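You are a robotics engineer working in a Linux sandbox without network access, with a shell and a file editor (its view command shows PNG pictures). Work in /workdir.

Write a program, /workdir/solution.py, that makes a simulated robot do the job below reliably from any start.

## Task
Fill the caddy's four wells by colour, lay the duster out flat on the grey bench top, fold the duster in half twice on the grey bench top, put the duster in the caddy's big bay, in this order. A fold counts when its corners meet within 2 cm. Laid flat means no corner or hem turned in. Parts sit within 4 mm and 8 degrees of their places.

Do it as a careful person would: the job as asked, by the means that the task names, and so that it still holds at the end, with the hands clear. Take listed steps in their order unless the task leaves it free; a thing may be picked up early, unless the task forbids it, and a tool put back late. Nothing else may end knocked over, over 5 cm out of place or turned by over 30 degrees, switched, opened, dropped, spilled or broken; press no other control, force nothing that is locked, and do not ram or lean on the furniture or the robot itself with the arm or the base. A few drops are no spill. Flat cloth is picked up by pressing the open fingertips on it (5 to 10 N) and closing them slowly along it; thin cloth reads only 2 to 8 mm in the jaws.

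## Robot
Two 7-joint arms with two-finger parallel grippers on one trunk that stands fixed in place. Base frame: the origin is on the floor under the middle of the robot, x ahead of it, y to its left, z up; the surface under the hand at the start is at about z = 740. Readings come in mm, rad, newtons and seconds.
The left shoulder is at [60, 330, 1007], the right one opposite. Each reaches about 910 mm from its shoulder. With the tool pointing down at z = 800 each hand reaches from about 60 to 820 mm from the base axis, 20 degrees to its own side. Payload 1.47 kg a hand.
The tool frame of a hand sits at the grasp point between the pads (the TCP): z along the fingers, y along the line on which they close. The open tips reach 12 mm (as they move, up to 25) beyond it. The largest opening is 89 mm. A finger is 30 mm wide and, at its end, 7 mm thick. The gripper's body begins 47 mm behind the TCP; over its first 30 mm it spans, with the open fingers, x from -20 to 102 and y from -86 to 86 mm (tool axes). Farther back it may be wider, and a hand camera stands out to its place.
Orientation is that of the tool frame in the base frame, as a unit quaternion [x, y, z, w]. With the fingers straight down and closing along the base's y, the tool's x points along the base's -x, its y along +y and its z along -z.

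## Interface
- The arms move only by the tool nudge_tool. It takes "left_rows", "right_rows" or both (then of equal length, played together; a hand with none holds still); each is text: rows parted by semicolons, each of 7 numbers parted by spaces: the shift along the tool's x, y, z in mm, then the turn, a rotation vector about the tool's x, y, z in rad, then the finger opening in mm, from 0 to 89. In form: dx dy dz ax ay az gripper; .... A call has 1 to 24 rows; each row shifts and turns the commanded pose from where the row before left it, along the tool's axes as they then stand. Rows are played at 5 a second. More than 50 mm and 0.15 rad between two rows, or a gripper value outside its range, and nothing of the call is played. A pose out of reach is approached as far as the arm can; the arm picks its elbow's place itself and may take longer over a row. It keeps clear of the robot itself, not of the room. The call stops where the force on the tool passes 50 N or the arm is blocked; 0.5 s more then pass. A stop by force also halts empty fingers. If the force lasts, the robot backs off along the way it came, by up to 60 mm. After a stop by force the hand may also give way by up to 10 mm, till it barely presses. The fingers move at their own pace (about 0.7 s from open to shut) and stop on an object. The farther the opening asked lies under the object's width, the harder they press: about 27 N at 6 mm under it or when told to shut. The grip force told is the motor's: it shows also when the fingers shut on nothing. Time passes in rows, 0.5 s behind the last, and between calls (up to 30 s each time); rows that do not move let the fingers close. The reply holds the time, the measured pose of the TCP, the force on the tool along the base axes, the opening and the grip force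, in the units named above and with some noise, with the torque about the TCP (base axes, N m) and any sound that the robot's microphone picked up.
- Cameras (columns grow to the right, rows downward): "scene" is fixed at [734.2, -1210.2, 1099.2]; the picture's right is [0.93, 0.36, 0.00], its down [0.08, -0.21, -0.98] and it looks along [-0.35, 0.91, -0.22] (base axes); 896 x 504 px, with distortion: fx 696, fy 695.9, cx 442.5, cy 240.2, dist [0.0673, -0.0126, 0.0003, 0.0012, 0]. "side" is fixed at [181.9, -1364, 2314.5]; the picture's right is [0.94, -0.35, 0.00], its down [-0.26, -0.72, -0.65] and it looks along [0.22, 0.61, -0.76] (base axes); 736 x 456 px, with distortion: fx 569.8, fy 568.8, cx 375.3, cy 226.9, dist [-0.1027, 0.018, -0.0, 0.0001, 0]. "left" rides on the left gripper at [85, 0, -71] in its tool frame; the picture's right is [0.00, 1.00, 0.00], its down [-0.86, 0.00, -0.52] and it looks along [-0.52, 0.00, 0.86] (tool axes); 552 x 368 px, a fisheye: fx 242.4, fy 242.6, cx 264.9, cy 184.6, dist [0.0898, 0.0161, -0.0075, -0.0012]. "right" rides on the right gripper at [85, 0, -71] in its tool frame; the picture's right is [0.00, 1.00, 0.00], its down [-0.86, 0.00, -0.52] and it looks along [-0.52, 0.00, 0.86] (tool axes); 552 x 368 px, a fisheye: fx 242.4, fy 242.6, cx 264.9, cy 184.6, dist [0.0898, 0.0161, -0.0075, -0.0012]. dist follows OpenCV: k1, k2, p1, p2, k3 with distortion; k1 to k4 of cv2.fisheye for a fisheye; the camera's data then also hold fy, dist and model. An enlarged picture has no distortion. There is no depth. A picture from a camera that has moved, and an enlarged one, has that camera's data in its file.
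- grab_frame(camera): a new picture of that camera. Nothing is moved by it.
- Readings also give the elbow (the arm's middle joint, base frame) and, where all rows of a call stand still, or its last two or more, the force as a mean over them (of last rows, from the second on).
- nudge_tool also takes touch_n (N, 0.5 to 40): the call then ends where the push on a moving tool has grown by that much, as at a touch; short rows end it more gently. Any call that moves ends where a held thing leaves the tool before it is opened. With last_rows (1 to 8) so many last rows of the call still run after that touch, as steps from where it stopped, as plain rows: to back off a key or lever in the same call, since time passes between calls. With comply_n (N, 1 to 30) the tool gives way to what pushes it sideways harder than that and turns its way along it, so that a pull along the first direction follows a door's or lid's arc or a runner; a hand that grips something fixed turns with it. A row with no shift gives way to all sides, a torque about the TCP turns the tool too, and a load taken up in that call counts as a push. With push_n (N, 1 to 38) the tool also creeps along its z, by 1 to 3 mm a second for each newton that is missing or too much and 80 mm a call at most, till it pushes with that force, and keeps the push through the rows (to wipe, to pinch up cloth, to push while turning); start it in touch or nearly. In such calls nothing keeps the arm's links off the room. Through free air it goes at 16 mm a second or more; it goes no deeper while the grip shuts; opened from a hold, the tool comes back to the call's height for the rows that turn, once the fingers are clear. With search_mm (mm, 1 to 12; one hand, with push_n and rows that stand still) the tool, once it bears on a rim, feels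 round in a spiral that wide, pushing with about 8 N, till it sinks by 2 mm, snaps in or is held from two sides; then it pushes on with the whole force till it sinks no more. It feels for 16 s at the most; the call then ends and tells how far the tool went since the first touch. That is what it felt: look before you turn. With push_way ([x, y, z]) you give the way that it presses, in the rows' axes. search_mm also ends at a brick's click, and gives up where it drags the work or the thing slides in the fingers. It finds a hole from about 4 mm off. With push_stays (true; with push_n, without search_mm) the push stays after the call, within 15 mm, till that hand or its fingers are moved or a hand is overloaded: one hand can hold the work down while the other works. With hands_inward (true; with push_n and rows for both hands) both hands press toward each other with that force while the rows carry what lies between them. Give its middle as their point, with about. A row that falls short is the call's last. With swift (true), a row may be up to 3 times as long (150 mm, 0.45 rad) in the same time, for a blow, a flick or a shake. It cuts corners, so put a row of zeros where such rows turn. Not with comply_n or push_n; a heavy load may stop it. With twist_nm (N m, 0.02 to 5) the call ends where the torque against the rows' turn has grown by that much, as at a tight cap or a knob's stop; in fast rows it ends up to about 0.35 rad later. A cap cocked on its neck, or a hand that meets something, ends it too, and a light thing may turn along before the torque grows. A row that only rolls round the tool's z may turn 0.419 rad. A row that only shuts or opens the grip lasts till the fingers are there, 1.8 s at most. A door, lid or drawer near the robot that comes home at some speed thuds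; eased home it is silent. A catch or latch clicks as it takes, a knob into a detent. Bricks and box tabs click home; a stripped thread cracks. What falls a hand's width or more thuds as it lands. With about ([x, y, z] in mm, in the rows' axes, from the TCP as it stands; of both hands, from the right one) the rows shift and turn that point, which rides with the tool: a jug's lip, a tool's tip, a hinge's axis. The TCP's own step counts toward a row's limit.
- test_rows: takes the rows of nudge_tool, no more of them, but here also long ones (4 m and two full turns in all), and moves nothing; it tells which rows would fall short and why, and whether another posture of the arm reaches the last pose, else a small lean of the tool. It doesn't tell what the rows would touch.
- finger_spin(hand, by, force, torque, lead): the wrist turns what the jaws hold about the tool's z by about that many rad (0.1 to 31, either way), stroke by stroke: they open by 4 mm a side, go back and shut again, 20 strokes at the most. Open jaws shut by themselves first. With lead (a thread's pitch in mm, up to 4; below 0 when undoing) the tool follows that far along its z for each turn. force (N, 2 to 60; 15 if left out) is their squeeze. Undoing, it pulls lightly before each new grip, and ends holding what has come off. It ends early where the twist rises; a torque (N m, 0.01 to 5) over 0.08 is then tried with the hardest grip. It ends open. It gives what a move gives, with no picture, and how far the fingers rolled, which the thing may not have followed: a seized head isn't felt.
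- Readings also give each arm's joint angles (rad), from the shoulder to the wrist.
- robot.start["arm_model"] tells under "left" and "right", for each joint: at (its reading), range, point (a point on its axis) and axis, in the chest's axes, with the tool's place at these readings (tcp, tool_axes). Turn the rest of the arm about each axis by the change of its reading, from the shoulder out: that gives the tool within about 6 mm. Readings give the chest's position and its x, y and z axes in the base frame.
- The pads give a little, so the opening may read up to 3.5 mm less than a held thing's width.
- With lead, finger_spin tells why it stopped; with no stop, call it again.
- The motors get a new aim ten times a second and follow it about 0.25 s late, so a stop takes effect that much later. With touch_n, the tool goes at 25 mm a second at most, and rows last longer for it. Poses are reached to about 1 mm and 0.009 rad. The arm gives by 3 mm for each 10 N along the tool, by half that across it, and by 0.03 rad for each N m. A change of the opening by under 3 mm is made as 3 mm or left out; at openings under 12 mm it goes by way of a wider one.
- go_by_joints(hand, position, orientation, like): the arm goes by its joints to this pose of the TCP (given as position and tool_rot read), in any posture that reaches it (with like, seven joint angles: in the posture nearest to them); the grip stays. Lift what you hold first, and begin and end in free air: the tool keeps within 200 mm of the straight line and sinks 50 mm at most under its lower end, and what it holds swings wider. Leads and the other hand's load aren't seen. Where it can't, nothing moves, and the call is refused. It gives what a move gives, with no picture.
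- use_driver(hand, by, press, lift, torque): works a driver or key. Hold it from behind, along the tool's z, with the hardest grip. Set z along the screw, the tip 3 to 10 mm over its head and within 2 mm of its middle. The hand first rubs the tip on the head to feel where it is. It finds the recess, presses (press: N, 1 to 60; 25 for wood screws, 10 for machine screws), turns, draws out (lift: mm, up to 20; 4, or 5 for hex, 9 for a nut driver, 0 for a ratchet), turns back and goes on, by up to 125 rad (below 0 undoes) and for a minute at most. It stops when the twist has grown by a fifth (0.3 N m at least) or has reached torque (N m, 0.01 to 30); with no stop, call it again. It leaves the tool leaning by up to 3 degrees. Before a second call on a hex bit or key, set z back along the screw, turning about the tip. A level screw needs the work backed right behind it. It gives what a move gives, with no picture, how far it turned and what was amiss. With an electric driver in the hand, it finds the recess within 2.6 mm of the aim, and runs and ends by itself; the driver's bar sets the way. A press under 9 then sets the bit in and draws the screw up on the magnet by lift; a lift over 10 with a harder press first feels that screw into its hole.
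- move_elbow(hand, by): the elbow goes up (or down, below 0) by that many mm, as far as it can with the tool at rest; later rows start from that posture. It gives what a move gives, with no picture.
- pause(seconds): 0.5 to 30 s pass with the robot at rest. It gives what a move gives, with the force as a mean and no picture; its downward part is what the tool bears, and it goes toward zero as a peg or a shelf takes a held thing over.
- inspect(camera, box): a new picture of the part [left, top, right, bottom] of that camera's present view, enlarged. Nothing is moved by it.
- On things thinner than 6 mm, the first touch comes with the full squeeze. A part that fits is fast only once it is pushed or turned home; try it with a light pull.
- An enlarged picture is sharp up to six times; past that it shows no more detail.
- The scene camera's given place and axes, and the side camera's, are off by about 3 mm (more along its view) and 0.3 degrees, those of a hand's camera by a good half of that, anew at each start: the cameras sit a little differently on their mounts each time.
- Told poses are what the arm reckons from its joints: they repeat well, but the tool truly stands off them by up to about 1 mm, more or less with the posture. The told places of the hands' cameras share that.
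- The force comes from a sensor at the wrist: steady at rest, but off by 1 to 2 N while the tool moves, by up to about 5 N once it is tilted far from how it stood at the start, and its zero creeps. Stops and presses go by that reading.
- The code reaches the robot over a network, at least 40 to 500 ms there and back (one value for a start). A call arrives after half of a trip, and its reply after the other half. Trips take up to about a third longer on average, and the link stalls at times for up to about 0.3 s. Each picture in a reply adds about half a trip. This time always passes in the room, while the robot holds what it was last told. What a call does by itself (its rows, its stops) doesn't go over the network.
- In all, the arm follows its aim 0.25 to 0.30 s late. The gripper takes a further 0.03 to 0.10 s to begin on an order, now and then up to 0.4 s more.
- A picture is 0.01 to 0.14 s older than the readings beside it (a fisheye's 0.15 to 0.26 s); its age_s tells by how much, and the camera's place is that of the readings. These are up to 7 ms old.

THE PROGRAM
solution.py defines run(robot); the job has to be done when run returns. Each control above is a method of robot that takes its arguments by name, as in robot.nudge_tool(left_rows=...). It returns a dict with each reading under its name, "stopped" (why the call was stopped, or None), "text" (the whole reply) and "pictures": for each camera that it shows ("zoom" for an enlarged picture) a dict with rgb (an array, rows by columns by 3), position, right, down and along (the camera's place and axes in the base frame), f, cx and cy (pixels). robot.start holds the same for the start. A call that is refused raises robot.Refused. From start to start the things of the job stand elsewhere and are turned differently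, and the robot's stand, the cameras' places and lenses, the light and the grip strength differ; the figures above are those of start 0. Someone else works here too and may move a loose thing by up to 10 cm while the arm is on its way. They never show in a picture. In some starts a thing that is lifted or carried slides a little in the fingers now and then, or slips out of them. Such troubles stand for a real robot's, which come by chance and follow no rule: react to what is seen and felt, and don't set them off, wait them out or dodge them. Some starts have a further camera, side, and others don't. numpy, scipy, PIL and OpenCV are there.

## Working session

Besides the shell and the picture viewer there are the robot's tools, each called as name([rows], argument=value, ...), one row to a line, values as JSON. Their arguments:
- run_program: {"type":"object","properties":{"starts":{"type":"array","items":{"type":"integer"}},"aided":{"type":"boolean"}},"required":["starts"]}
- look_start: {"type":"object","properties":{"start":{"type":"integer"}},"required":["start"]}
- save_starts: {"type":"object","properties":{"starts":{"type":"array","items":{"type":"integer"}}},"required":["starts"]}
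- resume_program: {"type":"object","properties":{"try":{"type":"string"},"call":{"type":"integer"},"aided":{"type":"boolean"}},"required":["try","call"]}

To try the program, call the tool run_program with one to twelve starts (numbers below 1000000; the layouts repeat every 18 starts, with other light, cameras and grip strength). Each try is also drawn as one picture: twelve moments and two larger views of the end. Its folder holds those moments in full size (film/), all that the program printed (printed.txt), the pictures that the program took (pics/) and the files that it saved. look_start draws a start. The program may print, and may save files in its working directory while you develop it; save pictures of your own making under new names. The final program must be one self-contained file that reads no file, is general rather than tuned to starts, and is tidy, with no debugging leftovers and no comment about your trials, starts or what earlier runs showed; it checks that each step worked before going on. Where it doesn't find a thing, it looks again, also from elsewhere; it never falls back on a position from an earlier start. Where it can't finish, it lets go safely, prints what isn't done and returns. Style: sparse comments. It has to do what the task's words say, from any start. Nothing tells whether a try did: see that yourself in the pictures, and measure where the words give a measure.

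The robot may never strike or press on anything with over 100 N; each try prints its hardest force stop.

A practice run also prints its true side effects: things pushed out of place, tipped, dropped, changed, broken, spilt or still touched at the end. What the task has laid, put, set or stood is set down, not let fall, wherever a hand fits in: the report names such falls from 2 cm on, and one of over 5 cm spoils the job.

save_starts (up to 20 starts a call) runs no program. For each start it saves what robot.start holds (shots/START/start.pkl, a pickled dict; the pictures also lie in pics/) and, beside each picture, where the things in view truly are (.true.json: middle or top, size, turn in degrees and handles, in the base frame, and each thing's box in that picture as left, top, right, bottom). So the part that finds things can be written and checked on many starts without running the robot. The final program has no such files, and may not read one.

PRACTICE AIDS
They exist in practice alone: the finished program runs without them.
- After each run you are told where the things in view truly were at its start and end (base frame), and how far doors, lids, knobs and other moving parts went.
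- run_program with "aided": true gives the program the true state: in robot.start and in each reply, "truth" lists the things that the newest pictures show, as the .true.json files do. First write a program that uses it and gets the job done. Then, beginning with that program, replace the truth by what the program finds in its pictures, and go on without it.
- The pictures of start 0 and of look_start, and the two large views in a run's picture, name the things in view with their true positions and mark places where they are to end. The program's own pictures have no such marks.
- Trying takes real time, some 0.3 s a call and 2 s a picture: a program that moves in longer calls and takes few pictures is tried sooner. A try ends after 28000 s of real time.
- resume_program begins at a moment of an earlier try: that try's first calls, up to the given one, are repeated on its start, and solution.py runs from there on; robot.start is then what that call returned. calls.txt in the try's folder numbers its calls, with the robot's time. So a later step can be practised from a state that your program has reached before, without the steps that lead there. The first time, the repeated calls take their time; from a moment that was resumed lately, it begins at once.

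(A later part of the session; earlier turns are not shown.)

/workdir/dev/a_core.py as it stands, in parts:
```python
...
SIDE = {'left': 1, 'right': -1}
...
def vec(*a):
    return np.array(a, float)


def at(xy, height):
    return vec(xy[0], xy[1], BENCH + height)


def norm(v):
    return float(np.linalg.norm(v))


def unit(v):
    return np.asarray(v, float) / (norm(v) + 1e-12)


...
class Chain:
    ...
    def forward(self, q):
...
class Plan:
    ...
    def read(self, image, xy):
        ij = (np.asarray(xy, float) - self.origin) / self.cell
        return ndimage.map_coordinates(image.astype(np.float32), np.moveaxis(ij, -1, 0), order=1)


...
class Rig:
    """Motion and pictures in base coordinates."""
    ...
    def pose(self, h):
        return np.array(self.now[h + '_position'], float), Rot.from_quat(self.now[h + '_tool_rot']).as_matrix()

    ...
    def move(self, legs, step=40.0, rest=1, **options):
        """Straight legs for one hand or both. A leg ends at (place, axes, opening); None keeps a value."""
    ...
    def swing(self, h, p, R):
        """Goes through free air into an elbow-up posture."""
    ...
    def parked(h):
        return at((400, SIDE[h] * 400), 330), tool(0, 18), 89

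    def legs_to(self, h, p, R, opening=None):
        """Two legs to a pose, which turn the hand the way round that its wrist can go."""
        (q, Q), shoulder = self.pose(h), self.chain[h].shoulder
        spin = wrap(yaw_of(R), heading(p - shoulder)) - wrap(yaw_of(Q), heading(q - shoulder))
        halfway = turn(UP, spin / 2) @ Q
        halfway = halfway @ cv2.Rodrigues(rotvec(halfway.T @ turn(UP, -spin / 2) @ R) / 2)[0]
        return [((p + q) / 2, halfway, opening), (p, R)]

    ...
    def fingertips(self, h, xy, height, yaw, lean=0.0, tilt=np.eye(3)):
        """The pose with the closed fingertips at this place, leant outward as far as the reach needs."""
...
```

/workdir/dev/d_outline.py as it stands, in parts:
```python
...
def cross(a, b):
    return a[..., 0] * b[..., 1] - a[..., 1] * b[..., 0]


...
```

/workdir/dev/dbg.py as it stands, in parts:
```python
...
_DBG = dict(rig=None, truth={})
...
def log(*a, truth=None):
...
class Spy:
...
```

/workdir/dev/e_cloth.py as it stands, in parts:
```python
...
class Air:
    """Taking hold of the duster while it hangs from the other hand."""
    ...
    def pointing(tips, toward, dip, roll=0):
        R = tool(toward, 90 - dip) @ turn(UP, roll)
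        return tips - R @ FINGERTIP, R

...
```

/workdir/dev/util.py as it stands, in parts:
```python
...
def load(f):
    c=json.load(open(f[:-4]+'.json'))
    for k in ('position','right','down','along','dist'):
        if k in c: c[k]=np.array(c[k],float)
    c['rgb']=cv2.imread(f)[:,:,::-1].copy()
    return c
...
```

```bash
cd /workdir/dev; cat > x4.py <<'E'


def which(robot):
    import pickle
    p = np.array(robot.start['left_position'] + robot.start['right_position'])
    d = []
    for i in range(18):
        s = pickle.load(open('/workdir/shots/%d/start.pkl' % i, 'rb'))
        d.append(norm(np.array(s['left_position'] + s['right_position']) - p))
    return int(np.argmin(d))


def lateral(rig, h):
    c = rig.chain[h]
    P = c.forward(np.array(rig.now[h + '_joint angles']))[2]
    return SIDE[h] * cross(unit((P[5] - P[0])[:2]), (P[3] - P[0])[:2])


def run(robot):
    v = which(robot)
    rig = _DBG['rig'] = Rig(Spy(robot))
    rig.swing('right', *rig.parked('right')[:2])
    rig.swing('left', *rig.parked('left')[:2])
    nudge = rig.nudge
    state = dict(chunk=3, keep=False)

    def chunked(paths, **o):
        n = len(paths['left'])
        for i in range(0, n, state['chunk']):
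            why = nudge({h: p[i:i + state['chunk']] for h, p in paths.items()}, **o)
            log('   q', rig.now['left_joint angles'], rig.now['left_elbow'], lateral(rig, 'left'), why and why[:40])
            if state['keep'] and abs(lateral(rig, 'left')) > 50:
                rig.now = rig.robot.move_elbow(hand='left', by=120)
                log('   E', rig.now['left_joint angles'], rig.now['left_elbow'], lateral(rig, 'left'))
            if why:
                return why
    rig.nudge = chunked
    top = at((590, 20), 600)
    F = lambda x, y, z, yaw, lean: rig.fingertips('left', vec(x, y), z, yaw, lean)
    if v < 6:
        state.update(chunk=(3, 3, 3, 24, 4, 24)[v], keep=v in (2, 4))
        p, R = Air.pointing(top + (-30, 30, -200), -5, 20)
        rig.swing('left', p - 130 * R[:, 2], R)
        rig.move({'left': (p, R)}, step=18)
        log('level')
        if v in (0, 4):
            rig.move({'left': F(550, 130, 360, -90, 25)}, step=35)
        else:
            rig.move({'left': [F(550, 90, 380, -5, 0), F(550, 130, 360, -90, 25 if v != 5 else 0)]}, step=35)
        lean = 25 if v != 5 else 0
        for s in ((550, 220, 360), (280, 220, 345), (280, 220, 235), (400, 220, 90), (700, 220, 10)):
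            log('to', s)
            rig.move({'left': F(*s, -90, lean)}, step=35)
    else:
        state.update(chunk=4, keep=v >= 9)
        yaw = (-135, 40, 90)[v % 3]
        rig.move({'left': rig.legs_to('left', *F(560, 200, 150, yaw, 0)) + [F(560, 200, 60, yaw, 0)]}, step=45)
        log('lift')
        rig.move({'left': F(580, 240, 400, yaw, 0)})
        log('hang')
        rig.move({'left': Air.pointing(top, -45, 35)}, step=35)
        log('over')
        rig.move({'left': [Air.pointing(top + 250 * vec(0, .6, -.5), -45, 50), Air.pointing(top + 250 * vec(0, .7, -.7), -45, 50)]}, step=35)
        rig.move({'left': (rig.pose('left')[0] + (-60, 90, 30),)})
E
./mk.sh a_core.py dbg.py b_see.py c_wells.py d_outline.py e_cloth.py x4.py
```

```text
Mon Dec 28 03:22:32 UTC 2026
```

run_program(starts=[0,1,2,3,4,5,6,7,8,10,11], aided=true)

```text
start 0: the program ran to its end; ended at 34 s after 21 calls; force stops 0; side effects: none; picture: runs/034_start0/film.png
truly, at the start (base frame, mm): screen spray middle [337.0, -456.0, 800.0], turned 122.0 degrees; swab tube middle [368.0, -121.0, 789.0], turned -180.0 degrees; dust brush middle [317.0, -123.0, 790.0], turned -99.0 degrees; polish jar middle [344.0, -540.0, 768.0], turned 64.0 degrees; duster middle [518.0, 184.0, 758.0], its own corners [[518.0, 269.0, 756.0], [561.0, 202.0, 741.0], [414.0, 86.0, 741.0], [501.0, 249.0, 751.0]], 25% lying open; grey bench top top [635.0, -30.0, 740.0], turned -90.0 degrees; caddy's big bay top [488.0, -375.0, 744.0], turned -90.0 degrees; cleaning caddy middle [520.0, -375.0, 755.0], turned -90.0 degrees; scrap tray middle [475.0, -748.0, 752.0], turned 0.0 degrees
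truly, at the end (base frame, mm): screen spray middle [337.0, -456.0, 800.0], turned 122.0 degrees; swab tube middle [368.0, -121.0, 789.0], turned -180.0 degrees; dust brush middle [317.0, -123.0, 790.0], turned -99.0 degrees; polish jar middle [344.0, -540.0, 768.0], turned 64.0 degrees; duster middle [518.0, 184.0, 758.0], its own corners [[518.0, 269.0, 756.0], [561.0, 202.0, 741.0], [414.0, 86.0, 741.0], [501.0, 249.0, 751.0]], 25% lying open; grey bench top top [635.0, -30.0, 740.0], turned -90.0 degrees; caddy's big bay top [488.0, -375.0, 744.0], turned -90.0 degrees; phone case carton middle [895.0, 140.0, 775.0], turned -93.0 degrees; screen film carton middle [885.0, 390.0, 795.0], turned -86.0 degrees; cleaning caddy middle [520.0, -375.0, 755.0], turned -90.0 degrees

start 1: the program ran to its end; ended at 42 s after 27 calls; force stops 0; side effects: none; picture: runs/034_start1/film.png
truly, at the start (base frame, mm): screen spray middle [566.0, 109.0, 800.0], turned -114.0 degrees; swab tube middle [375.0, -103.0, 789.0], turned 167.0 degrees; dust brush middle [388.0, 96.0, 790.0], turned -101.0 degrees; polish jar middle [462.0, -364.0, 768.0], turned -142.0 degrees; duster middle [506.0, 381.0, 758.0], its own corners [[535.0, 467.0, 741.0], [573.0, 402.0, 748.0], [392.0, 319.0, 741.0], [487.0, 444.0, 741.0]], 24% lying open; grey bench top top [685.0, 170.0, 740.0], turned -90.0 degrees; caddy's big bay top [538.0, -175.0, 744.0], turned -90.0 degrees; cleaning caddy middle [570.0, -175.0, 755.0], turned -90.0 degrees
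truly, at the end (base frame, mm): screen spray middle [566.0, 109.0, 800.0], turned -114.0 degrees; swab tube middle [375.0, -103.0, 789.0], turned 167.0 degrees; dust brush middle [388.0, 96.0, 790.0], turned -101.0 degrees; polish jar middle [462.0, -364.0, 768.0], turned -142.0 degrees; duster middle [506.0, 381.0, 758.0], its own corners [[535.0, 467.0, 741.0], [573.0, 402.0, 748.0], [392.0, 319.0, 741.0], [487.0, 444.0, 741.0]], 24% lying open; grey bench top top [685.0, 170.0, 740.0], turned -90.0 degrees; caddy's big bay top [538.0, -175.0, 744.0], turned -90.0 degrees; phone case carton middle [945.0, 340.0, 775.0], turned -93.0 degrees; scrap tray middle [525.0, -548.0, 752.0], turned 0.0 degrees; cleaning caddy middle [570.0, -175.0, 755.0], turned -90.0 degrees; new port board middle [468.0, -685.0, 757.0], turned -90.0 degrees; screen film carton middle [935.0, 590.0, 795.0], turned -86.0 degrees; fresh battery middle [551.0, -685.0, 757.0], turned -90.0 degrees; spares board middle [525.0, -685.0, 748.0], turned -90.0 degrees

start 2: the program ran to its end; ended at 40 s after 28 calls; force stops 0; side effects: none; picture: runs/034_start2/film.png
truly, at the start (base frame, mm): screen spray middle [371.0, -402.0, 800.0], turned -107.0 degrees; swab tube middle [371.0, -26.0, 789.0], turned 13.0 degrees; dust brush middle [448.0, -37.0, 790.0], turned -114.0 degrees; polish jar middle [354.0, 47.0, 768.0], turned 89.0 degrees; duster middle [443.0, 373.0, 760.0], its own corners [[432.0, 479.0, 741.0], [487.0, 405.0, 748.0], [377.0, 259.0, 741.0], [414.0, 422.0, 743.0]], 24% lying open; grey bench top top [635.0, 120.0, 740.0], turned -90.0 degrees; caddy's big bay top [488.0, -225.0, 744.0], turned -90.0 degrees; cleaning caddy middle [520.0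, -225.0, 755.0], turned -90.0 degrees
truly, at the end (base frame, mm): screen spray middle [371.0, -402.0, 800.0], turned -107.0 degrees; swab tube middle [371.0, -26.0, 789.0], turned 13.0 degrees; dust brush middle [448.0, -37.0, 790.0], turned -114.0 degrees; polish jar middle [354.0, 47.0, 768.0], turned 89.0 degrees; duster middle [443.0, 373.0, 760.0], its own corners [[432.0, 479.0, 741.0], [487.0, 405.0, 748.0], [377.0, 259.0, 741.0], [414.0, 422.0, 743.0]], 24% lying open; grey bench top top [635.0, 120.0, 740.0], turned -90.0 degrees; caddy's big bay top [488.0, -225.0, 744.0], turned -90.0 degrees; phone case carton middle [895.0, 290.0, 775.0], turned -93.0 degrees; screen film carton middle [885.0, 540.0, 795.0], turned -86.0 degrees; scrap tray middle [475.0, -598.0, 752.0], turned 0.0 degrees; cleaning caddy middle [520.0, -225.0, 755.0], turned -90.0 degrees

start 3: the program ran to its end; ended at 27 s after 10 calls; force stops 0; side effects: cd cloth is still touched; picture: runs/034_start3/film.png
truly, at the start (base frame, mm): screen spray middle [540.0, -475.0, 800.0], turned -111.0 degrees; swab tube middle [541.0, -168.0, 789.0], turned 96.0 degrees; dust brush middle [439.0, -160.0, 790.0], turned -111.0 degrees; polish jar middle [446.0, -286.0, 768.0], turned -95.0 degrees; duster middle [620.0, 327.0, 763.0], its own corners [[626.0, 426.0, 746.0], [672.0, 351.0, 743.0], [528.0, 239.0, 741.0], [592.0, 375.0, 781.0]], 17% lying open; grey bench top top [735.0, 20.0, 740.0], turned -90.0 degrees; caddy's big bay top [588.0, -325.0, 744.0], turned -90.0 degrees; cleaning caddy middle [620.0, -325.0, 755.0], turned -90.0 degrees
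truly, at the end (base frame, mm): screen spray middle [540.0, -475.0, 800.0], turned -111.0 degrees; swab tube middle [541.0, -168.0, 789.0], turned 96.0 degrees; dust brush middle [439.0, -160.0, 790.0], turned -111.0 degrees; polish jar middle [446.0, -286.0, 768.0], turned -95.0 degrees; duster middle [625.0, 323.0, 759.0], its own corners [[625.0, 423.0, 741.0], [671.0, 350.0, 743.0], [533.0, 229.0, 742.0], [626.0, 358.0, 771.0]], 20% lying open; grey bench top top [735.0, 20.0, 740.0], turned -90.0 degrees; caddy's big bay top [588.0, -325.0, 744.0], turned -90.0 degrees; phone case carton middle [995.0, 190.0, 775.0], turned -93.0 degrees; screen film carton middle [985.0, 440.0, 795.0], turned -86.0 degrees; cleaning caddy middle [620.0, -325.0, 755.0], turned -90.0 degrees

start 4: the program ran to its end; ended at 47 s after 28 calls; force stops 0; side effects: none; picture: runs/034_start4/film.png
truly, at the start (base frame, mm): screen spray middle [446.0, -302.0, 800.0], turned 163.0 degrees; swab tube middle [599.0, -120.0, 789.0], turned -100.0 degrees; dust brush middle [576.0, -69.0, 790.0], turned -128.0 degrees; polish jar middle [436.0, -18.0, 768.0], turned -1.0 degrees; duster middle [532.0, 388.0, 763.0], its own corners [[545.0, 486.0, 741.0], [590.0, 412.0, 742.0], [426.0, 300.0, 741.0], [521.0, 433.0, 797.0]], 18% lying open; grey bench top top [735.0, 70.0, 740.0], turned -90.0 degrees; caddy's big bay top [588.0, -275.0, 744.0], turned -90.0 degrees; cleaning caddy middle [620.0, -275.0, 755.0], turned -90.0 degrees
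truly, at the end (base frame, mm): screen spray middle [446.0, -302.0, 800.0], turned 163.0 degrees; swab tube middle [599.0, -120.0, 789.0], turned -100.0 degrees; dust brush middle [576.0, -69.0, 790.0], turned -128.0 degrees; polish jar middle [436.0, -18.0, 768.0], turned -1.0 degrees; duster middle [532.0, 388.0, 763.0], its own corners [[545.0, 486.0, 741.0], [590.0, 412.0, 742.0], [426.0, 300.0, 741.0], [521.0, 433.0, 797.0]], 18% lying open; grey bench top top [735.0, 70.0, 740.0], turned -90.0 degrees; caddy's big bay top [588.0, -275.0, 744.0], turned -90.0 degrees; phone case carton middle [995.0, 240.0, 775.0], turned -93.0 degrees; screen film carton middle [985.0, 490.0, 795.0], turned -86.0 degrees; cleaning caddy middle [620.0, -275.0, 755.0], turned -90.0 degrees; scrap tray middle [575.0, -648.0, 752.0], turned 0.0 degrees

start 5: the program ran to its end; ended at 28 s after 10 calls; force stops 0; side effects: none; picture: runs/034_start5/film.png
truly, at the start (base frame, mm): screen spray middle [431.0, -284.0, 800.0], turned -145.0 degrees; swab tube middle [548.0, -404.0, 789.0], turned -22.0 degrees; dust brush middle [455.0, -135.0, 790.0], turned -103.0 degrees; polish jar middle [532.0, -22.0, 768.0], turned 9.0 degrees; duster middle [590.0, 300.0, 760.0], its own corners [[593.0, 408.0, 741.0], [645.0, 334.0, 745.0], [521.0, 185.0, 741.0], [557.0, 359.0, 742.0]], 25% lying open; grey bench top top [735.0, 120.0, 740.0], turned -90.0 degrees; caddy's big bay top [589.0, -225.0, 744.0], turned -90.0 degrees; cleaning caddy middle [620.0, -225.0, 755.0], turned -90.0 degrees
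truly, at the end (base frame, mm): screen spray middle [431.0, -284.0, 800.0], turned -145.0 degrees; swab tube middle [548.0, -404.0, 789.0], turned -22.0 degrees; dust brush middle [455.0, -135.0, 790.0], turned -103.0 degrees; polish jar middle [532.0, -22.0, 768.0], turned 9.0 degrees; duster middle [590.0, 300.0, 760.0], its own corners [[593.0, 408.0, 741.0], [645.0, 334.0, 745.0], [521.0, 185.0, 741.0], [557.0, 359.0, 742.0]], 25% lying open; grey bench top top [735.0, 120.0, 740.0], turned -90.0 degrees; caddy's big bay top [589.0, -225.0, 744.0], turned -90.0 degrees; phone case carton middle [995.0, 290.0, 775.0], turned -93.0 degrees; scrap tray middle [575.0, -598.0, 752.0], turned 0.0 degrees; screen film carton middle [985.0, 540.0, 795.0], turned -86.0 degrees; cleaning caddy middle [620.0, -225.0, 755.0], turned -90.0 degrees

start 6: the program ran to its end; ended at 34 s after 19 calls; force stops 0; side effects: none; picture: runs/034_start6/film.png
truly, at the start (base frame, mm): screen spray middle [516.0, -205.0, 800.0], turned -105.0 degrees; swab tube middle [574.0, -26.0, 789.0], turned -76.0 degrees; dust brush middle [637.0, -53.0, 790.0], turned -124.0 degrees; polish jar middle [535.0, -364.0, 768.0], turned -99.0 degrees; duster middle [666.0, 370.0, 761.0], its own corners [[684.0, 479.0, 748.0], [723.0, 392.0, 744.0], [567.0, 286.0, 741.0], [638.0, 406.0, 786.0]], 18% lying open; grey bench top top [835.0, 70.0, 740.0], turned -90.0 degrees; caddy's big bay top [688.0, -275.0, 744.0], turned -90.0 degrees
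truly, at the end (base frame, mm): screen spray middle [516.0, -205.0, 800.0], turned -105.0 degrees; swab tube middle [574.0, -26.0, 789.0], turned -76.0 degrees; dust brush middle [637.0, -53.0, 790.0], turned -124.0 degrees; polish jar middle [535.0, -364.0, 768.0], turned -99.0 degrees; duster middle [666.0, 370.0, 761.0], its own corners [[684.0, 479.0, 748.0], [723.0, 392.0, 744.0], [567.0, 286.0, 741.0], [638.0, 406.0, 786.0]], 18% lying open; grey bench top top [835.0, 70.0, 740.0], turned -90.0 degrees; caddy's big bay top [688.0, -275.0, 744.0], turned -90.0 degrees

start 7: the program ran to its end; ended at 26 s after 16 calls; force stops 0; side effects: none; picture: runs/034_start7/film.png
truly, at the start (base frame, mm): screen spray middle [628.0, 29.0, 800.0], turned 25.0 degrees; swab tube middle [576.0, -433.0, 789.0], turned 50.0 degrees; dust brush middle [552.0, -155.0, 790.0], turned -71.0 degrees; polish jar middle [645.0, -368.0, 768.0], turned -102.0 degrees; duster middle [699.0, 365.0, 761.0], its own corners [[726.0, 457.0, 741.0], [766.0, 386.0, 745.0], [592.0, 283.0, 741.0], [672.0, 417.0, 741.0]], 23% lying open; grey bench top top [835.0, 120.0, 740.0], turned -90.0 degrees; caddy's big bay top [688.0, -225.0, 744.0], turned -90.0 degrees; cleaning caddy middle [720.0, -225.0, 755.0], turned -90.0 degrees
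truly, at the end (base frame, mm): screen spray middle [628.0, 29.0, 800.0], turned 25.0 degrees; swab tube middle [576.0, -433.0, 789.0], turned 50.0 degrees; dust brush middle [552.0, -155.0, 790.0], turned -71.0 degrees; polish jar middle [645.0, -368.0, 768.0], turned -102.0 degrees; duster middle [699.0, 365.0, 761.0], its own corners [[726.0, 457.0, 741.0], [766.0, 386.0, 745.0], [592.0, 283.0, 741.0], [672.0, 417.0, 741.0]], 23% lying open; grey bench top top [835.0, 120.0, 740.0], turned -90.0 degrees; caddy's big bay top [688.0, -225.0, 744.0], turned -90.0 degrees

start 8: the program ran to its end; ended at 28 s after 18 calls; force stops 0; side effects: none; picture: runs/034_start8/film.png
truly, at the start (base frame, mm): screen spray middle [492.0, -357.0, 800.0], turned 153.0 degrees; swab tube middle [437.0, 70.0, 789.0], turned -46.0 degrees; dust brush middle [427.0, -100.0, 790.0], turned -77.0 degrees; polish jar middle [513.0, 111.0, 768.0], turned -4.0 degrees; duster middle [623.0, 407.0, 763.0], its own corners [[648.0, 505.0, 745.0], [681.0, 422.0, 743.0], [524.0, 328.0, 741.0], [613.0, 468.0, 742.0]], 23% lying open; grey bench top top [735.0, 170.0, 740.0], turned -90.0 degrees; caddy's big bay top [588.0, -175.0, 744.0], turned -90.0 degrees; cleaning caddy middle [620.0, -175.0, 755.0], turned -90.0 degrees
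truly, at the end (base frame, mm): screen spray middle [492.0, -357.0, 800.0], turned 153.0 degrees; swab tube middle [437.0, 70.0, 789.0], turned -46.0 degrees; dust brush middle [427.0, -100.0, 790.0], turned -77.0 degrees; polish jar middle [513.0, 111.0, 768.0], turned -4.0 degrees; duster middle [623.0, 407.0, 763.0], its own corners [[648.0, 505.0, 745.0], [681.0, 422.0, 743.0], [524.0, 328.0, 741.0], [613.0, 468.0, 742.0]], 23% lying open; grey bench top top [735.0, 170.0, 740.0], turned -90.0 degrees; caddy's big bay top [588.0, -175.0, 744.0], turned -90.0 degrees; scrap tray middle [575.0, -548.0, 752.0], turned 0.0 degrees; new port board middle [518.0, -685.0, 757.0], turned -90.0 degrees

start 10: the program ran to its end; ended at 26 s after 16 calls; force stops 0; side effects: none; picture: runs/034_start10/film.png
truly, at the start (base frame, mm): screen spray middle [465.0, -185.0, 800.0], turned 169.0 degrees; swab tube middle [502.0, -354.0, 789.0], turned -119.0 degrees; dust brush middle [549.0, -124.0, 790.0], turned -59.0 degrees; polish jar middle [514.0, -554.0, 768.0], turned -10.0 degrees; duster middle [594.0, 250.0, 761.0], its own corners [[607.0, 351.0, 741.0], [644.0, 279.0, 748.0], [522.0, 130.0, 741.0], [567.0, 310.0, 741.0]], 25% lying open; grey bench top top [785.0, -30.0, 740.0], turned -90.0 degrees; caddy's big bay top [638.0, -375.0, 744.0], turned -90.0 degrees
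truly, at the end (base frame, mm): screen spray middle [465.0, -185.0, 800.0], turned 169.0 degrees; swab tube middle [502.0, -354.0, 789.0], turned -119.0 degrees; dust brush middle [549.0, -124.0, 790.0], turned -59.0 degrees; polish jar middle [514.0, -554.0, 768.0], turned -10.0 degrees; duster middle [594.0, 250.0, 761.0], its own corners [[607.0, 351.0, 741.0], [644.0, 279.0, 748.0], [522.0, 130.0, 741.0], [567.0, 310.0, 741.0]], 25% lying open; grey bench top top [785.0, -30.0, 740.0], turned -90.0 degrees; caddy's big bay top [638.0, -375.0, 744.0], turned -90.0 degrees; cleaning caddy middle [670.0, -375.0, 755.0], turned -90.0 degrees

start 11: the program ran to its end; ended at 35 s after 20 calls; force stops 0; side effects: none; picture: runs/034_start11/film.png
truly, at the start (base frame, mm): screen spray middle [487.0, -485.0, 800.0], turned -165.0 degrees; swab tube middle [643.0, -188.0, 789.0], turned 140.0 degrees; dust brush middle [526.0, -213.0, 790.0], turned -86.0 degrees; polish jar middle [479.0, -413.0, 768.0], turned 139.0 degrees; duster middle [584.0, 215.0, 759.0], its own corners [[616.0, 315.0, 741.0], [649.0, 229.0, 750.0], [478.0, 126.0, 741.0], [556.0, 257.0, 741.0]], 23% lying open; grey bench top top [785.0, -30.0, 740.0], turned -90.0 degrees; caddy's big bay top [639.0, -375.0, 744.0], turned -90.0 degrees
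truly, at the end (base frame, mm): screen spray middle [487.0, -485.0, 800.0], turned -165.0 degrees; swab tube middle [643.0, -188.0, 789.0], turned 140.0 degrees; dust brush middle [526.0, -213.0, 790.0], turned -86.0 degrees; polish jar middle [479.0, -413.0, 768.0], turned 139.0 degrees; duster middle [584.0, 215.0, 759.0], its own corners [[616.0, 315.0, 741.0], [649.0, 229.0, 750.0], [478.0, 126.0, 741.0], [556.0, 257.0, 741.0]], 23% lying open; grey bench top top [785.0, -30.0, 740.0], turned -90.0 degrees; caddy's big bay top [639.0, -375.0, 744.0], turned -90.0 degrees; cleaning caddy middle [670.0, -375.0, 755.0], turned -90.0 degrees
```

```bash
cd /workdir; for s in 0 1 3 4 5 6 8 11; do echo "== $s"; cut -d']' -f2- runs/034_start$s/log.txt | cut -c1-130 | sed 's/ None$//'; done
```

```text
== 0
    q (0.67 -0.53 0.08 2.39 -1.33 0.61 1.58) (-24.0 389.8 1286.0) -16.4
    q (0.61 -0.38 0.06 2.31 -1.46 0.53 1.68) (7.90 363.1 1297.8) -7.52
    q (0.58 -0.29 0.04 2.24 -1.54 0.49 1.75) (32.0 346.0 1303.1) -3.49
 level
    q (0.76 -0.33 -0.32 2.33 -0.94 0.15 0.76) (35.9 376.0 1300.0) 33.4
    q (1.38 -0.52 -0.87 2.24 -0.42 0.43 -0.18) (78.2 450.1 1279.0) 121.0
    q (1.71 -0.62 -1.14 1.96 -0.30 0.90 -0.63) (129.0 473.0 1258.9) 151.5
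    q (2.10 -0.62 -1.45 1.57 -0.26 1.39 -0.97) (188.9 446.0 1249.0) 129.3
    q (2.10 -0.62 -1.45 1.57 -0.26 1.38 -0.96) (188.1 446.0 1249.0) 129.2
 to (550 220 360)
    q (1.89 -0.68 -1.38 1.59 -0.28 1.47 -1.09) (164.1 480.9 1242.1) 140.7
    q (1.90 -0.68 -1.39 1.58 -0.28 1.48 -1.09) (166.0 479.8 1240.9) 140.3
 to (280 220 345)
    ! nudge_tool the left forearm leant on something, up to 30 N / stopped in row 3 (left hand): the arm was blocked (forearm on s
    q (1.71 -0.71 -1.20 1.75 -0.28 1.44 -1.05) (132.1 498.8 1241.0) 160.8 stopped in row 3 (left hand): the arm wa
 to (280 220 235)
    ! nudge_tool the left forearm leant on something, up to 63 N / hardest press of base, trunk or arm so far: 62 N / stopped in r
    q (1.63 -0.67 -1.15 1.83 -0.23 1.41 -1.07) (117.1 493.0 1249.1) 158.8 stopped in row 2 (left hand): the arm wa
 to (400 220 90)
    ! nudge_tool the left forearm leant on something, up to 19 N / hardest press of base, trunk or arm so far: 62 N / stopped in r
    q (1.60 -0.69 -1.13 1.89 -0.25 1.38 -1.07) (112.1 498.0 1247.0) 164.1 stopped in row 2 (left hand): the arm wa
 to (700 220 10)
    ! nudge_tool the left forearm leant on something, up to 6 N / hardest press of base, trunk or arm so far: 62 N
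    q (1.80 -0.68 -1.44 1.92 -0.28 1.19 -1.16) (151.0 490.9 1240.0) 156.0
    ! nudge_tool hardest press of base, trunk or arm so far: 62 N
    q (2.07 -0.77 -1.75 1.84 -0.39 1.06 -1.19) (206.0 490.0 1211.9) 152.0
    q (2.30 -0.95 -1.98 1.67 -0.50 1.00 -1.21) (263.1 483.1 1160.9) 143.5
    q (2.48 -1.17 -2.11 1.41 -0.58 0.97 -1.27) (310.0 464.9 1097.0) 123.5
    q (2.49 -1.17 -2.11 1.42 -0.58 0.97 -1.27) (310.0 464.9 1097.0) 123.4
== 1
    q (0.67 -0.53 0.08 2.39 -1.33 0.61 1.58) (-24.2 391.1 1286.0) -16.1
    q (0.61 -0.38 0.06 2.31 -1.46 0.53 1.68) (7.90 362.0 1298.1) -7.25
    q (0.58 -0.28 0.04 2.24 -1.53 0.50 1.74) (32.1 346.0 1303.1) -3.99
 level
    q (0.73 -0.24 -0.11 2.09 -0.68 0.67 0.93) (49.9 347.1 1304.0) 8.21
    q (0.76 -0.05 -0.21 1.72 -0.21 1.11 0.53) (94.0 313.0 1301.9) 2.73
    q (0.64 0.33 -0.26 1.11 0.09 1.72 0.32) (181.9 256.1 1267.9) -11.9
    q (0.59 0.16 -0.22 1.38 0.11 1.50 -0.12) (147.0 285.9 1288.0) -6.90
    q (0.53 0.08 -0.21 1.51 0.21 1.40 -0.59) (131.0 301.9 1294.8) -4.02
    q (0.46 0.05 -0.23 1.58 0.36 1.39 -1.11) (125.2 311.0 1297.1) -2.90
    q (0.41 0.08 -0.24 1.56 0.46 1.44 -1.45) (132.1 312.1 1295.2) -4.37
 to (550 220 360)
    q (0.30 0.05 -0.32 1.58 0.46 1.53 -1.61) (127.0 327.1 1296.9) -3.87
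    q (0.30 0.06 -0.32 1.57 0.45 1.53 -1.61) (128.0 325.9 1296.9) -4.25
 to (280 220 345)
    q (0.41 -0.32 -0.34 1.97 0.33 1.44 -1.52) (26.0 364.1 1300.9) 34.5
    q (0.36 -0.67 -0.25 2.25 0.28 1.48 -1.42) (-69.0 393.0 1267.9) 72.4
    q (0.33 -0.91 -0.20 2.39 0.27 1.56 -1.36) (-124.9 405.2 1227.9) 98.9
 to (280 220 235)
    q (0.31 -0.97 -0.21 2.65 0.26 1.38 -1.43) (-138.8 405.9 1214.1) 98.3
    q (0.31 -0.98 -0.22 2.73 0.26 1.31 -1.45) (-141.0 405.9 1213.1) 92.8
 to (400 220 90)
    q (0.38 -0.65 -0.31 2.75 0.29 0.98 -1.61) (-60.9 395.9 1271.0) 66.8
    q (0.52 -0.24 -0.45 2.66 0.50 0.73 -1.87) (51.1 360.9 1303.0) 30.6
    q (0.53 -0.25 -0.45 2.67 0.52 0.72 -1.88) (48.9 362.9 1302.9) 32.2
 to (700 220 10)
    q (0.54 0.18 -0.48 2.30 0.76 0.81 -2.08) (155.9 301.0 1287.0) -21.5
    q (0.41 0.52 -0.42 1.90 0.84 0.93 -2.10) (239.9 274.0 1236.8) -44.8
    q (0.27 0.87 -0.35 1.39 0.83 1.08 -2.00) (311.1 279.0 1159.2) -40.4
    q (0.27 0.87 -0.35 1.40 0.83 1.07 -2.00) (310.9 280.2 1159.0) -40.6
== 3
    q (0.58 -0.28 0.04 2.24 -1.55 0.49 1.75) (32.0 346.1 1303.0) -3.62
 level
    q (0.42 0.08 -0.26 1.57 0.46 1.44 -1.46) (133.0 312.0 1294.9) -4.62
 to (550 220 360)
    q (0.31 0.06 -0.33 1.57 0.45 1.54 -1.61) (128.9 325.8 1297.1) -4.51
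 to (280 220 345)
    q (0.34 -0.92 -0.20 2.40 0.27 1.55 -1.36) (-125.9 407.9 1226.0) 104.3
 to (280 220 235)
    q (0.32 -0.98 -0.23 2.73 0.25 1.31 -1.44) (-139.8 407.9 1213.1) 97.4
 to (400 220 90)
    q (0.51 -0.24 -0.43 2.66 0.51 0.73 -1.87) (50.0 361.0 1302.9) 30.5
 to (700 220 10)
    q (0.28 0.87 -0.37 1.39 0.84 1.08 -2.01) (311.0 277.0 1158.1) -42.5
== 4
    q (0.65 -0.48 0.07 2.37 -1.36 0.58 1.61) (-14.0 380.9 1291.0) -12.5
    q (0.57 -0.28 0.04 2.24 -1.55 0.49 1.76) (32.0 346.0 1303.0) -3.78
    q (0.57 -0.28 0.04 2.24 -1.54 0.49 1.74) (31.9 344.9 1302.9) -3.96
 level
    q (1.01 -0.38 -0.55 2.33 -0.67 0.19 0.34) (47.0 401.0 1296.1) 62.7
    ! move_elbow left hand out of reach, approached as far as the arm can: row 1
    E (0.67 -0.34 -0.20 2.37 -0.25 0.13 0.02) (27.1 369.1 1299.9) 22.0
    q (1.22 -0.36 -0.79 2.08 0.13 0.70 -0.82) (71.0 406.9 1294.2) 77.6
    E (0.99 -0.30 -0.60 2.08 0.28 0.72 -0.93) (59.8 382.8 1300.1) 51.5
    q (0.98 0.11 -0.86 1.56 0.52 1.46 -1.49) (130.0 297.2 1294.8) -19.0
    q (0.97 0.12 -0.86 1.55 0.53 1.48 -1.50) (132.1 295.1 1294.1) -20.5
 to (550 220 360)
    q (0.85 0.09 -0.91 1.57 0.51 1.56 -1.65) (129.9 313.9 1296.1) -16.6
 to (280 220 345)
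    q (0.81 -0.53 -0.60 2.08 0.13 1.40 -1.32) (5.10 430.9 1280.9) 105.3
    E (0.28 -0.42 -0.22 2.06 0.35 1.46 -1.53) (-6.90 361.0 1295.1) 32.6
    q (0.21 -0.89 -0.12 2.38 0.33 1.59 -1.43) (-130.1 377.1 1231.0) 62.6
    E (0.21 -0.89 -0.12 2.38 0.33 1.59 -1.43) (-129.1 377.0 1232.0) 63.3
    q (0.21 -0.89 -0.13 2.38 0.33 1.59 -1.43) (-129.9 377.1 1231.1) 67.3
    E (0.21 -0.89 -0.13 2.38 0.33 1.59 -1.43) (-129.9 377.1 1231.1) 67.3
 to (280 220 235)
    q (0.18 -0.96 -0.13 2.72 0.34 1.34 -1.54) (-145.2 374.0 1218.0) 54.8
    E (0.18 -0.96 -0.13 2.72 0.34 1.34 -1.54) (-146.0 374.0 1217.9) 55.2
    q (0.18 -0.96 -0.13 2.72 0.34 1.34 -1.54) (-145.2 374.1 1217.9) 54.8
    E (0.18 -0.96 -0.13 2.72 0.34 1.34 -1.54) (-145.2 374.1 1217.9) 54.8
 to (400 220 90)
    q (0.27 -0.49 -0.21 2.73 0.43 0.91 -1.76) (-26.9 365.0 1288.9) 32.7
    q (0.34 -0.23 -0.26 2.65 0.56 0.76 -1.92) (47.9 349.0 1304.0) 17.9
 to (700 220 10)
    q (0.32 0.28 -0.27 2.18 0.73 0.82 -2.06) (187.1 302.9 1275.1) -18.7
    q (0.21 0.72 -0.22 1.60 0.73 0.96 -2.00) (287.9 294.0 1193.9) -26.3
    q (0.17 0.85 -0.21 1.39 0.71 1.03 -1.96) (312.1 296.9 1162.0) -23.9
== 5
    q (0.58 -0.28 0.03 2.24 -1.55 0.48 1.75) (32.9 346.0 1303.0) -2.91
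 level
    q (0.48 0.22 -0.11 1.31 0.03 1.61 -1.20) (164.9 281.9 1281.0) -4.39
 to (550 220 360)
    q (0.37 0.12 -0.17 1.44 0.02 1.59 -1.37) (142.9 307.2 1292.1) -4.15
 to (280 220 345)
    q (0.52 -0.77 -0.03 2.27 -0.02 1.64 -1.07) (-83.9 413.9 1253.1) 12.8
 to (280 220 235)
    q (0.52 -0.83 -0.04 2.61 -0.03 1.36 -1.07) (-96.0 421.2 1243.9) 14.5
 to (400 220 90)
    q (0.49 -0.20 -0.18 2.60 -0.05 0.74 -1.22) (58.0 341.1 1304.1) 10.3
 to (700 220 10)
    q (0.30 0.84 -0.17 1.38 0.16 0.94 -1.48) (303.9 264.9 1163.9) -19.5
== 6
    q (-0.04 -0.52 -0.08 2.39 0.10 1.06 -0.68) (-39.8 330.0 1287.0) 15.1
    q (0.11 -0.29 -0.13 2.26 0.13 1.07 -1.12) (28.0 340.1 1303.1) 11.5
    q (0.20 -0.08 -0.11 2.14 0.11 1.06 -1.53) (90.2 329.9 1302.9) 2.33
    q (0.25 0.10 -0.05 2.02 0.05 1.00 -1.92) (140.9 312.1 1292.9) -1.30
    q (0.26 0.34 -0.00 2.03 0.00 0.77 -2.10) (203.0 292.0 1265.9) -0.25
    q (0.25 0.34 -0.00 2.04 0.01 0.76 -2.11) (201.0 292.9 1265.9) -0.17
 lift
    q (0.22 0.16 0.00 1.81 -0.00 1.16 -2.14) (155.9 308.8 1288.0) -0.01
    q (0.18 0.20 -0.01 1.32 0.01 1.61 -2.18) (169.2 309.9 1283.0) -0.27
    q (0.18 0.27 -0.01 1.12 -0.00 1.75 -2.18) (186.8 306.9 1275.2) -0.22
 hang
    q (0.15 0.27 -0.01 1.00 0.30 1.75 -1.70) (188.0 311.0 1275.1) -0.19
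    q (0.20 0.09 0.01 1.23 0.48 1.42 -1.20) (135.8 313.8 1294.1) 0.11
    q (0.28 -0.06 0.10 1.44 0.46 0.97 -0.66) (91.0 316.3 1303.1) -1.49
    q (0.29 -0.08 0.13 1.47 0.40 0.85 -0.47) (84.9 315.1 1302.9) -2.85
 over
    q (0.22 -0.17 0.01 1.66 0.47 0.99 -0.68) (63.1 328.9 1305.0) -0.45
    q (0.17 -0.21 -0.08 1.89 0.50 0.95 -0.87) (50.0 336.0 1304.0) 4.94
    q (0.17 -0.21 -0.08 1.90 0.51 0.95 -0.89) (51.2 335.9 1304.0) 5.01
    q (0.15 -0.39 -0.25 1.94 0.47 1.15 -0.99) (-2.00 352.9 1297.0) 34.1
== 8
    q (-0.35 -0.46 0.34 2.36 0.07 1.02 0.47) (-13.8 285.0 1292.0) -51.6
    q (-0.43 -0.11 0.59 2.16 -0.04 1.03 1.23) (81.8 308.0 1302.8) -17.6
    q (-0.32 0.24 0.62 1.94 -0.16 1.01 1.94) (175.9 337.1 1281.1) 33.1
    q (-0.29 0.40 0.58 2.03 -0.31 0.80 2.04) (217.0 347.1 1259.0) 50.9
 lift
    q (-0.35 0.20 0.61 1.81 -0.12 1.17 1.87) (163.0 335.0 1286.1) 25.9
    q (-0.30 0.24 0.59 1.33 -0.13 1.62 1.84) (175.1 335.0 1282.0) 24.0
    q (-0.30 0.32 0.65 1.11 -0.20 1.77 1.86) (195.2 338.8 1272.0) 28.9
 hang
    q (-0.33 0.12 0.71 1.30 -0.21 1.52 1.45) (142.0 322.1 1292.8) 15.9
    q (-0.34 -0.07 0.70 1.48 -0.10 1.22 0.97) (89.9 305.0 1302.1) -11.4
    q (-0.27 -0.17 0.61 1.57 0.11 0.98 0.42) (62.0 299.0 1303.1) -26.9
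    q (-0.15 -0.14 0.52 1.54 0.33 0.85 -0.19) (67.2 304.9 1302.9) -19.4
    q (-0.10 -0.09 0.49 1.47 0.46 0.87 -0.51) (81.9 307.0 1302.9) -10.9
 over
    q (-0.16 -0.18 0.33 1.66 0.56 1.02 -0.73) (58.9 313.1 1304.1) -17.0
    q (-0.19 -0.21 0.23 1.88 0.59 0.99 -0.94) (49.8 315.9 1304.1) -15.2
    q (-0.19 -0.21 0.24 1.88 0.59 0.99 -0.94) (49.8 315.9 1304.1) -15.2
    q (-0.30 -0.37 0.09 1.93 0.64 1.23 -1.10) (6.20 308.1 1299.1) -12.5
== 11
    q (-0.36 -0.46 0.35 2.37 0.07 1.02 0.46) (-15.0 282.8 1291.1) -53.7
    ! move_elbow left hand out of reach, approached as far as the arm can: row 1
    E (-0.36 -0.46 0.35 2.37 0.07 1.02 0.46) (-15.0 282.8 1291.1) -53.6
    q (-0.44 -0.11 0.60 2.16 -0.04 1.03 1.23) (82.0 307.9 1303.1) -17.8
    q (-0.33 0.24 0.63 1.94 -0.16 1.00 1.94) (176.0 337.2 1280.9) 33.6
    q (-0.29 0.41 0.58 2.02 -0.31 0.80 2.04) (217.1 347.1 1259.1) 50.9
    E (-0.02 0.35 0.29 2.03 -0.14 0.78 1.93) (208.9 319.1 1264.0) 23.7
 lift
    q (-0.06 0.17 0.29 1.81 -0.06 1.17 1.83) (160.1 320.0 1287.0) 11.4
    q (-0.05 0.21 0.27 1.33 -0.05 1.61 1.79) (169.9 320.9 1283.9) 10.3
    q (-0.03 0.28 0.27 1.11 -0.08 1.76 1.78) (191.0 320.0 1274.0) 11.3
 hang
    q (0.01 0.10 0.33 1.30 -0.16 1.51 1.42) (138.8 312.1 1292.9) 6.66
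    q (0.02 -0.05 0.35 1.46 -0.13 1.24 0.99) (94.9 311.0 1302.0) -4.07
    q (0.07 -0.14 0.32 1.58 0.01 0.96 0.48) (66.9 312.9 1303.9) -12.5
    q (0.17 -0.13 0.24 1.55 0.27 0.84 -0.15) (71.0 315.1 1304.0) -8.51
    q (0.20 -0.08 0.21 1.47 0.42 0.86 -0.49) (85.0 312.9 1303.1) -4.35
 over
    q (0.13 -0.17 0.09 1.67 0.49 0.99 -0.69) (61.0 325.0 1304.8) -4.34
    q (0.09 -0.21 -0.01 1.89 0.52 0.96 -0.90) (51.0 330.9 1305.1) 0.29
    q (0.09 -0.20 -0.01 1.89 0.52 0.96 -0.90) (52.0 330.9 1305.1) 0.28
    q (-0.03 -0.38 -0.12 1.94 0.55 1.18 -1.04) (1.00 333.9 1298.8) 15.4
```

```bash
cd /workdir; cat > dev/side.py <<'E'
import re,sys,glob,numpy as np
for d in sorted(glob.glob('/workdir/runs/%s_start*'%sys.argv[1]),key=lambda s:int(s.split('start')[-1])):
    L=open(d+'/log.txt').read().split('\n')
    for i,l in enumerate(L):
        m=re.match(r'\[(\d+).*pinched \((\S+)\) \[(.*?)\] (-\d+) .*TRUE (.*) \S+$',l)
        if not m: continue
        C=np.array([[int(v) for v in c.split(',')] for c in m[5].split()])
        side=[x for x in L[max(0,i-3):i] if '] side' in x][-1].split('side')[1]
        taut=[x.split('taut')[1].split()[1] for x in L[i:i+6] if '] taut' in x and int(x[1:].split()[0])<int(m[1])+5]
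        rel=np.array(m[3].split(),float); top=C[C[:,2].argmax()]
        y=[x for x in L[:i] if 'tip' in x]
        C=C[np.argsort(-C[:,2])]
        h=[x for x in L[i:i+8] if 'hang2' in x and int(x[1:].split()[0])<int(m[1])+6]
        hs=''
        if h:
            H=np.array([[int(v) for v in c.split(',')] for c in h[0].split('TRUE')[1].split()[:4]]); H=H[np.argsort(-H[:,2])]; hs=' '.join('%d,%d'%(c[1],c[2]) for c in H)
        print(d.split('start')[-1],m[1],'w',m[2],m[4],'|',side,'| z',C[1:,2]-1340,'grip z',rel[2],taut,hs)
E
python3 dev/side.py 033; python3 - <<'E'
import cv2,numpy as np,glob
def g(s,n): return cv2.imread(glob.glob(f'/workdir/runs/033_start{s}/v*_{n}*.png')[0])
rows=[]
for pairs in ([(27,84,87),(0,29,32),(9,29,32)],[(12,30,33),(13,29,32),(9,131,134)],[(27,144,147),(15,29,32),(10,66,69)]):
    r=[]
    for s,a,b in pairs:
        A=g(s,f'{a}_air');B=g(s,f'{b}_reach')
        r+= [cv2.resize(A,(450,240)),cv2.resize(B,(240,240))]
    rows.append(np.hstack(r))
cv2.imwrite('/workdir/v/a.png',np.vstack(rows))
E
```

```text
0 33 w 0.00 -95 |  62.9 -95 110.3 308.3 116.6 | z [-137 -219 -314] grip z -198.0 [] 
0 45 w 0.00 -95 |  74.3 -95 118.4 308.4 112.3 | z [-148 -218 -315] grip z -190.0 [] 
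0 57 w 1.90 -5 |  51.2 -5 83.0 305.0 56.8 | z [-148 -218 -314] grip z -222.0 [] 
0 92 w 2.20 -5 |  38.1 -5 62.8 276.8 12.3 | z [-140 -171 -288] grip z -214.0 ['283.2'] -30,1066 287,1044 127,972 76,960
0 130 w 2.20 -5 |  32.2 -5 75.0 285.0 40.5 | z [-126 -170 -294] grip z -210.0 ['285.4'] -54,1102 306,1033 148,988 88,981
0 170 w 1.50 -5 |  92.7 -5 88.5 289.2 52.2 | z [-161 -208 -298] grip z -200.8 [] 
3 63 w 2.40 -5 |  96.0 -5 98.8 328.8 32.2 | z [-211 -213 -337] grip z -230.0 ['322.7'] -92,1162 168,1036 275,986 34,935
3 103 w 2.80 -5 |  84.8 -5 103.1 313.1 60.1 | z [-181 -219 -330] grip z -210.0 ['286.2'] -78,1132 188,1044 261,957 13,925
9 33 w 3.90 -95 |  69.5 -95 62.5 252.5 84.4 | z [-156 -216 -239] grip z -190.0 [] 
9 45 w 3.60 -95 |  65.4 -95 106.5 296.5 56.1 | z [-156 -219 -286] grip z -190.0 [] 
9 57 w 2.00 -5 |  37.1 -5 110.8 296.8 14.9 | z [-157 -220 -290] grip z -186.0 ['286.7'] -19,1084 355,1022 168,982 177,925
9 135 w 9.20 -5 |  46.8 -5 100.9 288.9 76.8 | z [-201 -216 -274] grip z -188.0 [] 
9 147 w 10.4 -5 |  45.2 -5 98.5 292.5 72.4 | z [-203 -217 -275] grip z -194.0 [] 
9 159 w 2.50 -95 |  16.3 -95 83.0 293.0 53.2 | z [-202 -215 -289] grip z -210.0 ['277.7'] -38,1149 364,1054 189,995 162,952
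9 197 w 2.50 -5 |  93.9 -5 95.2 293.2 36.2 | z [-168 -193 -310] grip z -198.0 ['281.0'] -31,1111 205,1050 283,949 37,916
10 33 w 2.40 -5 |  54.7 -5 107.1 296.3 18.9 | z [-169 -198 -300] grip z -189.2 ['221.5'] 214,1159 238,1138 -54,1112 223,895
10 70 w 2.40 -5 |  58.7 -5 115.1 301.1 44.2 | z [-178 -188 -308] grip z -186.0 ['246.9'] -45,1129 212,1094 262,926 4,905
10 107 w 2.40 -95 |  56.8 -95 82.8 344.8 56.8 | z [-210 -221 -354] grip z -262.0 ['332.7'] -58,1132 201,1024 328,1021 110,943
11 33 w 0.00 -5 |  68.7 -5 84.6 293.0 48.2 | z [-172 -217 -281] grip z -208.4 [] 
11 45 w 3.70 -95 |  68.1 -95 103.5 293.1 52.5 | z [-173 -219 -275] grip z -189.6 [] 
11 57 w 3.10 -95 |  67.2 -95 102.9 292.9 48.5 | z [-174 -219 -275] grip z -190.0 ['250.4'] -97,1103 149,1090 191,989 127,977
11 95 w 3.10 -95 |  52.5 -95 70.9 272.9 61.2 | z [-123 -183 -281] grip z -202.0 ['257.4'] 169,1109 -93,1092 224,1014 -54,968
12 34 w 4.00 -95 |  67.8 -95 66.3 304.3 64.1 | z [-180 -236 -279] grip z -238.0 [] 
12 46 w 4.00 -95 |  64.2 -95 62.5 304.5 44.5 | z [-180 -238 -300] grip z -242.0 [] 
12 58 w 2.50 -5 |  38.5 -5 66.6 304.6 104.7 | z [-184 -237 -333] grip z -238.0 ['303.7'] -95,1088 255,1017 168,1005 48,951
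12 97 w 1.60 -5 |  104.1 -5 110.9 304.9 23.9 | z [-179 -205 -318] grip z -194.0 ['289.5'] -75,1146 222,1136 -86,893 191,854
12 137 w 2.50 -5 |  98.5 -5 98.4 301.6 44.2 | z [-168 -207 -319] grip z -203.2 ['298.4'] -104,1125 162,1062 260,973 34,903
12 177 w 2.50 -5 |  89.8 -5 70.8 332.8 60.1 | z [-180 -237 -337] grip z -262.0 [] 
13 33 w 3.90 -5 |  69.4 -5 90.3 293.5 148.5 | z [-179 -202 -297] grip z -203.2 [] 
13 45 w 3.90 -5 |  64.8 -5 107.0 293.0 100.3 | z [-180 -192 -312] grip z -186.0 [] 
13 57 w 4.70 -5 |  67.8 -5 114.7 304.7 80.4 | z [-179 -194 -314] grip z -190.0 ['255.2'] -38,1126 209,1005 299,985 75,925
13 116 w 3.90 -5 |  39.2 -5 65.4 297.0 68.4 | z [-168 -173 -307] grip z -231.6 [] 
13 128 w 2.70 -95 |  24.5 -95 85.1 300.7 64.8 | z [-173 -177 -310] grip z -215.6 ['315.6'] -34,1159 385,1067 187,988 172,972
13 167 w 2.70 -5 |  36.3 -5 62.5 304.5 44.2 | z [-188 -201 -322] grip z -242.0 [] 
15 33 w 3.00 -5 |  55.6 -5 115.0 313.0 68.1 | z [-210 -216 -320] grip z -198.0 ['242.4'] 272,1124 272,1108 -1,1098 243,870
15 78 w 3.00 -5 |  85.3 -5 99.5 285.5 48.2 | z [-170 -194 -298] grip z -186.0 ['254.2'] -35,1161 222,1057 202,1008 282,967
15 117 w 3.00 -5 |  88.0 -5 84.9 273.3 28.2 | z [-144 -160 -295] grip z -188.4 ['281.1'] -42,1135 210,1060 297,967 64,933
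15 156 w 2.20 -5 |  67.5 -5 87.1 305.1 57.2 | z [-170 -173 -316] grip z -218.0 ['306.7'] -37,1124 225,1039 344,1015 122,951
18 33 w 1.90 -95 |  69.7 -95 86.7 300.7 76.1 | z [-166 -191 -315] grip z -214.0 ['308.7'] -59,1131 191,1040 335,1016 111,927
21 33 w 0.00 -5 |  58.4 -5 118.7 304.7 15.9 | z [-153 -210 -310] grip z -186.0 [] 
21 45 w 2.90 -95 |  39.5 -95 71.2 305.2 76.1 | z [-153 -209 -309] grip z -234.0 ['342.6'] -84,1093 308,1035 162,1004 93,941
21 182 w 2.60 -95 |  156.6 -95 178.4 438.0 68.1 | z [ -72 -295 -328] grip z -259.6 ['226.0'] -55,1143 -54,1138 217,1085 58,895
27 33 w 2.90 -5 |  106.2 -5 115.0 313.0 23.2 | z [-194 -224 -306] grip z -198.0 ['249.2'] -37,1095 240,1071 196,1044 252,942
27 88 w 0.00 -5 |  72.3 -5 114.7 300.7 16.3 | z [-173 -189 -313] grip z -186.0 [] 
27 100 w 0.00 -5 |  73.3 -5 115.0 305.0 27.5 | z [-173 -189 -313] grip z -190.0 [] 
27 112 w 0.00 -5 |  75.0 -5 111.9 300.7 27.5 | z [-174 -189 -313] grip z -188.8 [] 
27 148 w 7.90 -5 |  108.2 -5 87.1 297.1 44.2 | z [-181 -222 -311] grip z -210.0 [] 
27 160 w 2.50 -5 |  106.1 -5 83.4 297.4 44.2 | z [-177 -226 -311] grip z -214.0 ['316.4'] -35,1100 235,1036 303,980 69,929
28 33 w 0.00 -5 |  199.7 -5 155.1 341.1 40.2 | z [-184 -240 -274] grip z -186.0 [] 
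28 45 w 0.00 -5 |  103.3 -5 78.8 288.8 48.2 | z [-184 -240 -274] grip z -210.0 [] 
28 57 w 4.10 -95 |  67.8 -95 62.7 288.7 56.1 | z [-184 -239 -271] grip z -226.0 ['320.2'] -39,1082 293,1053 199,966 136,965
```

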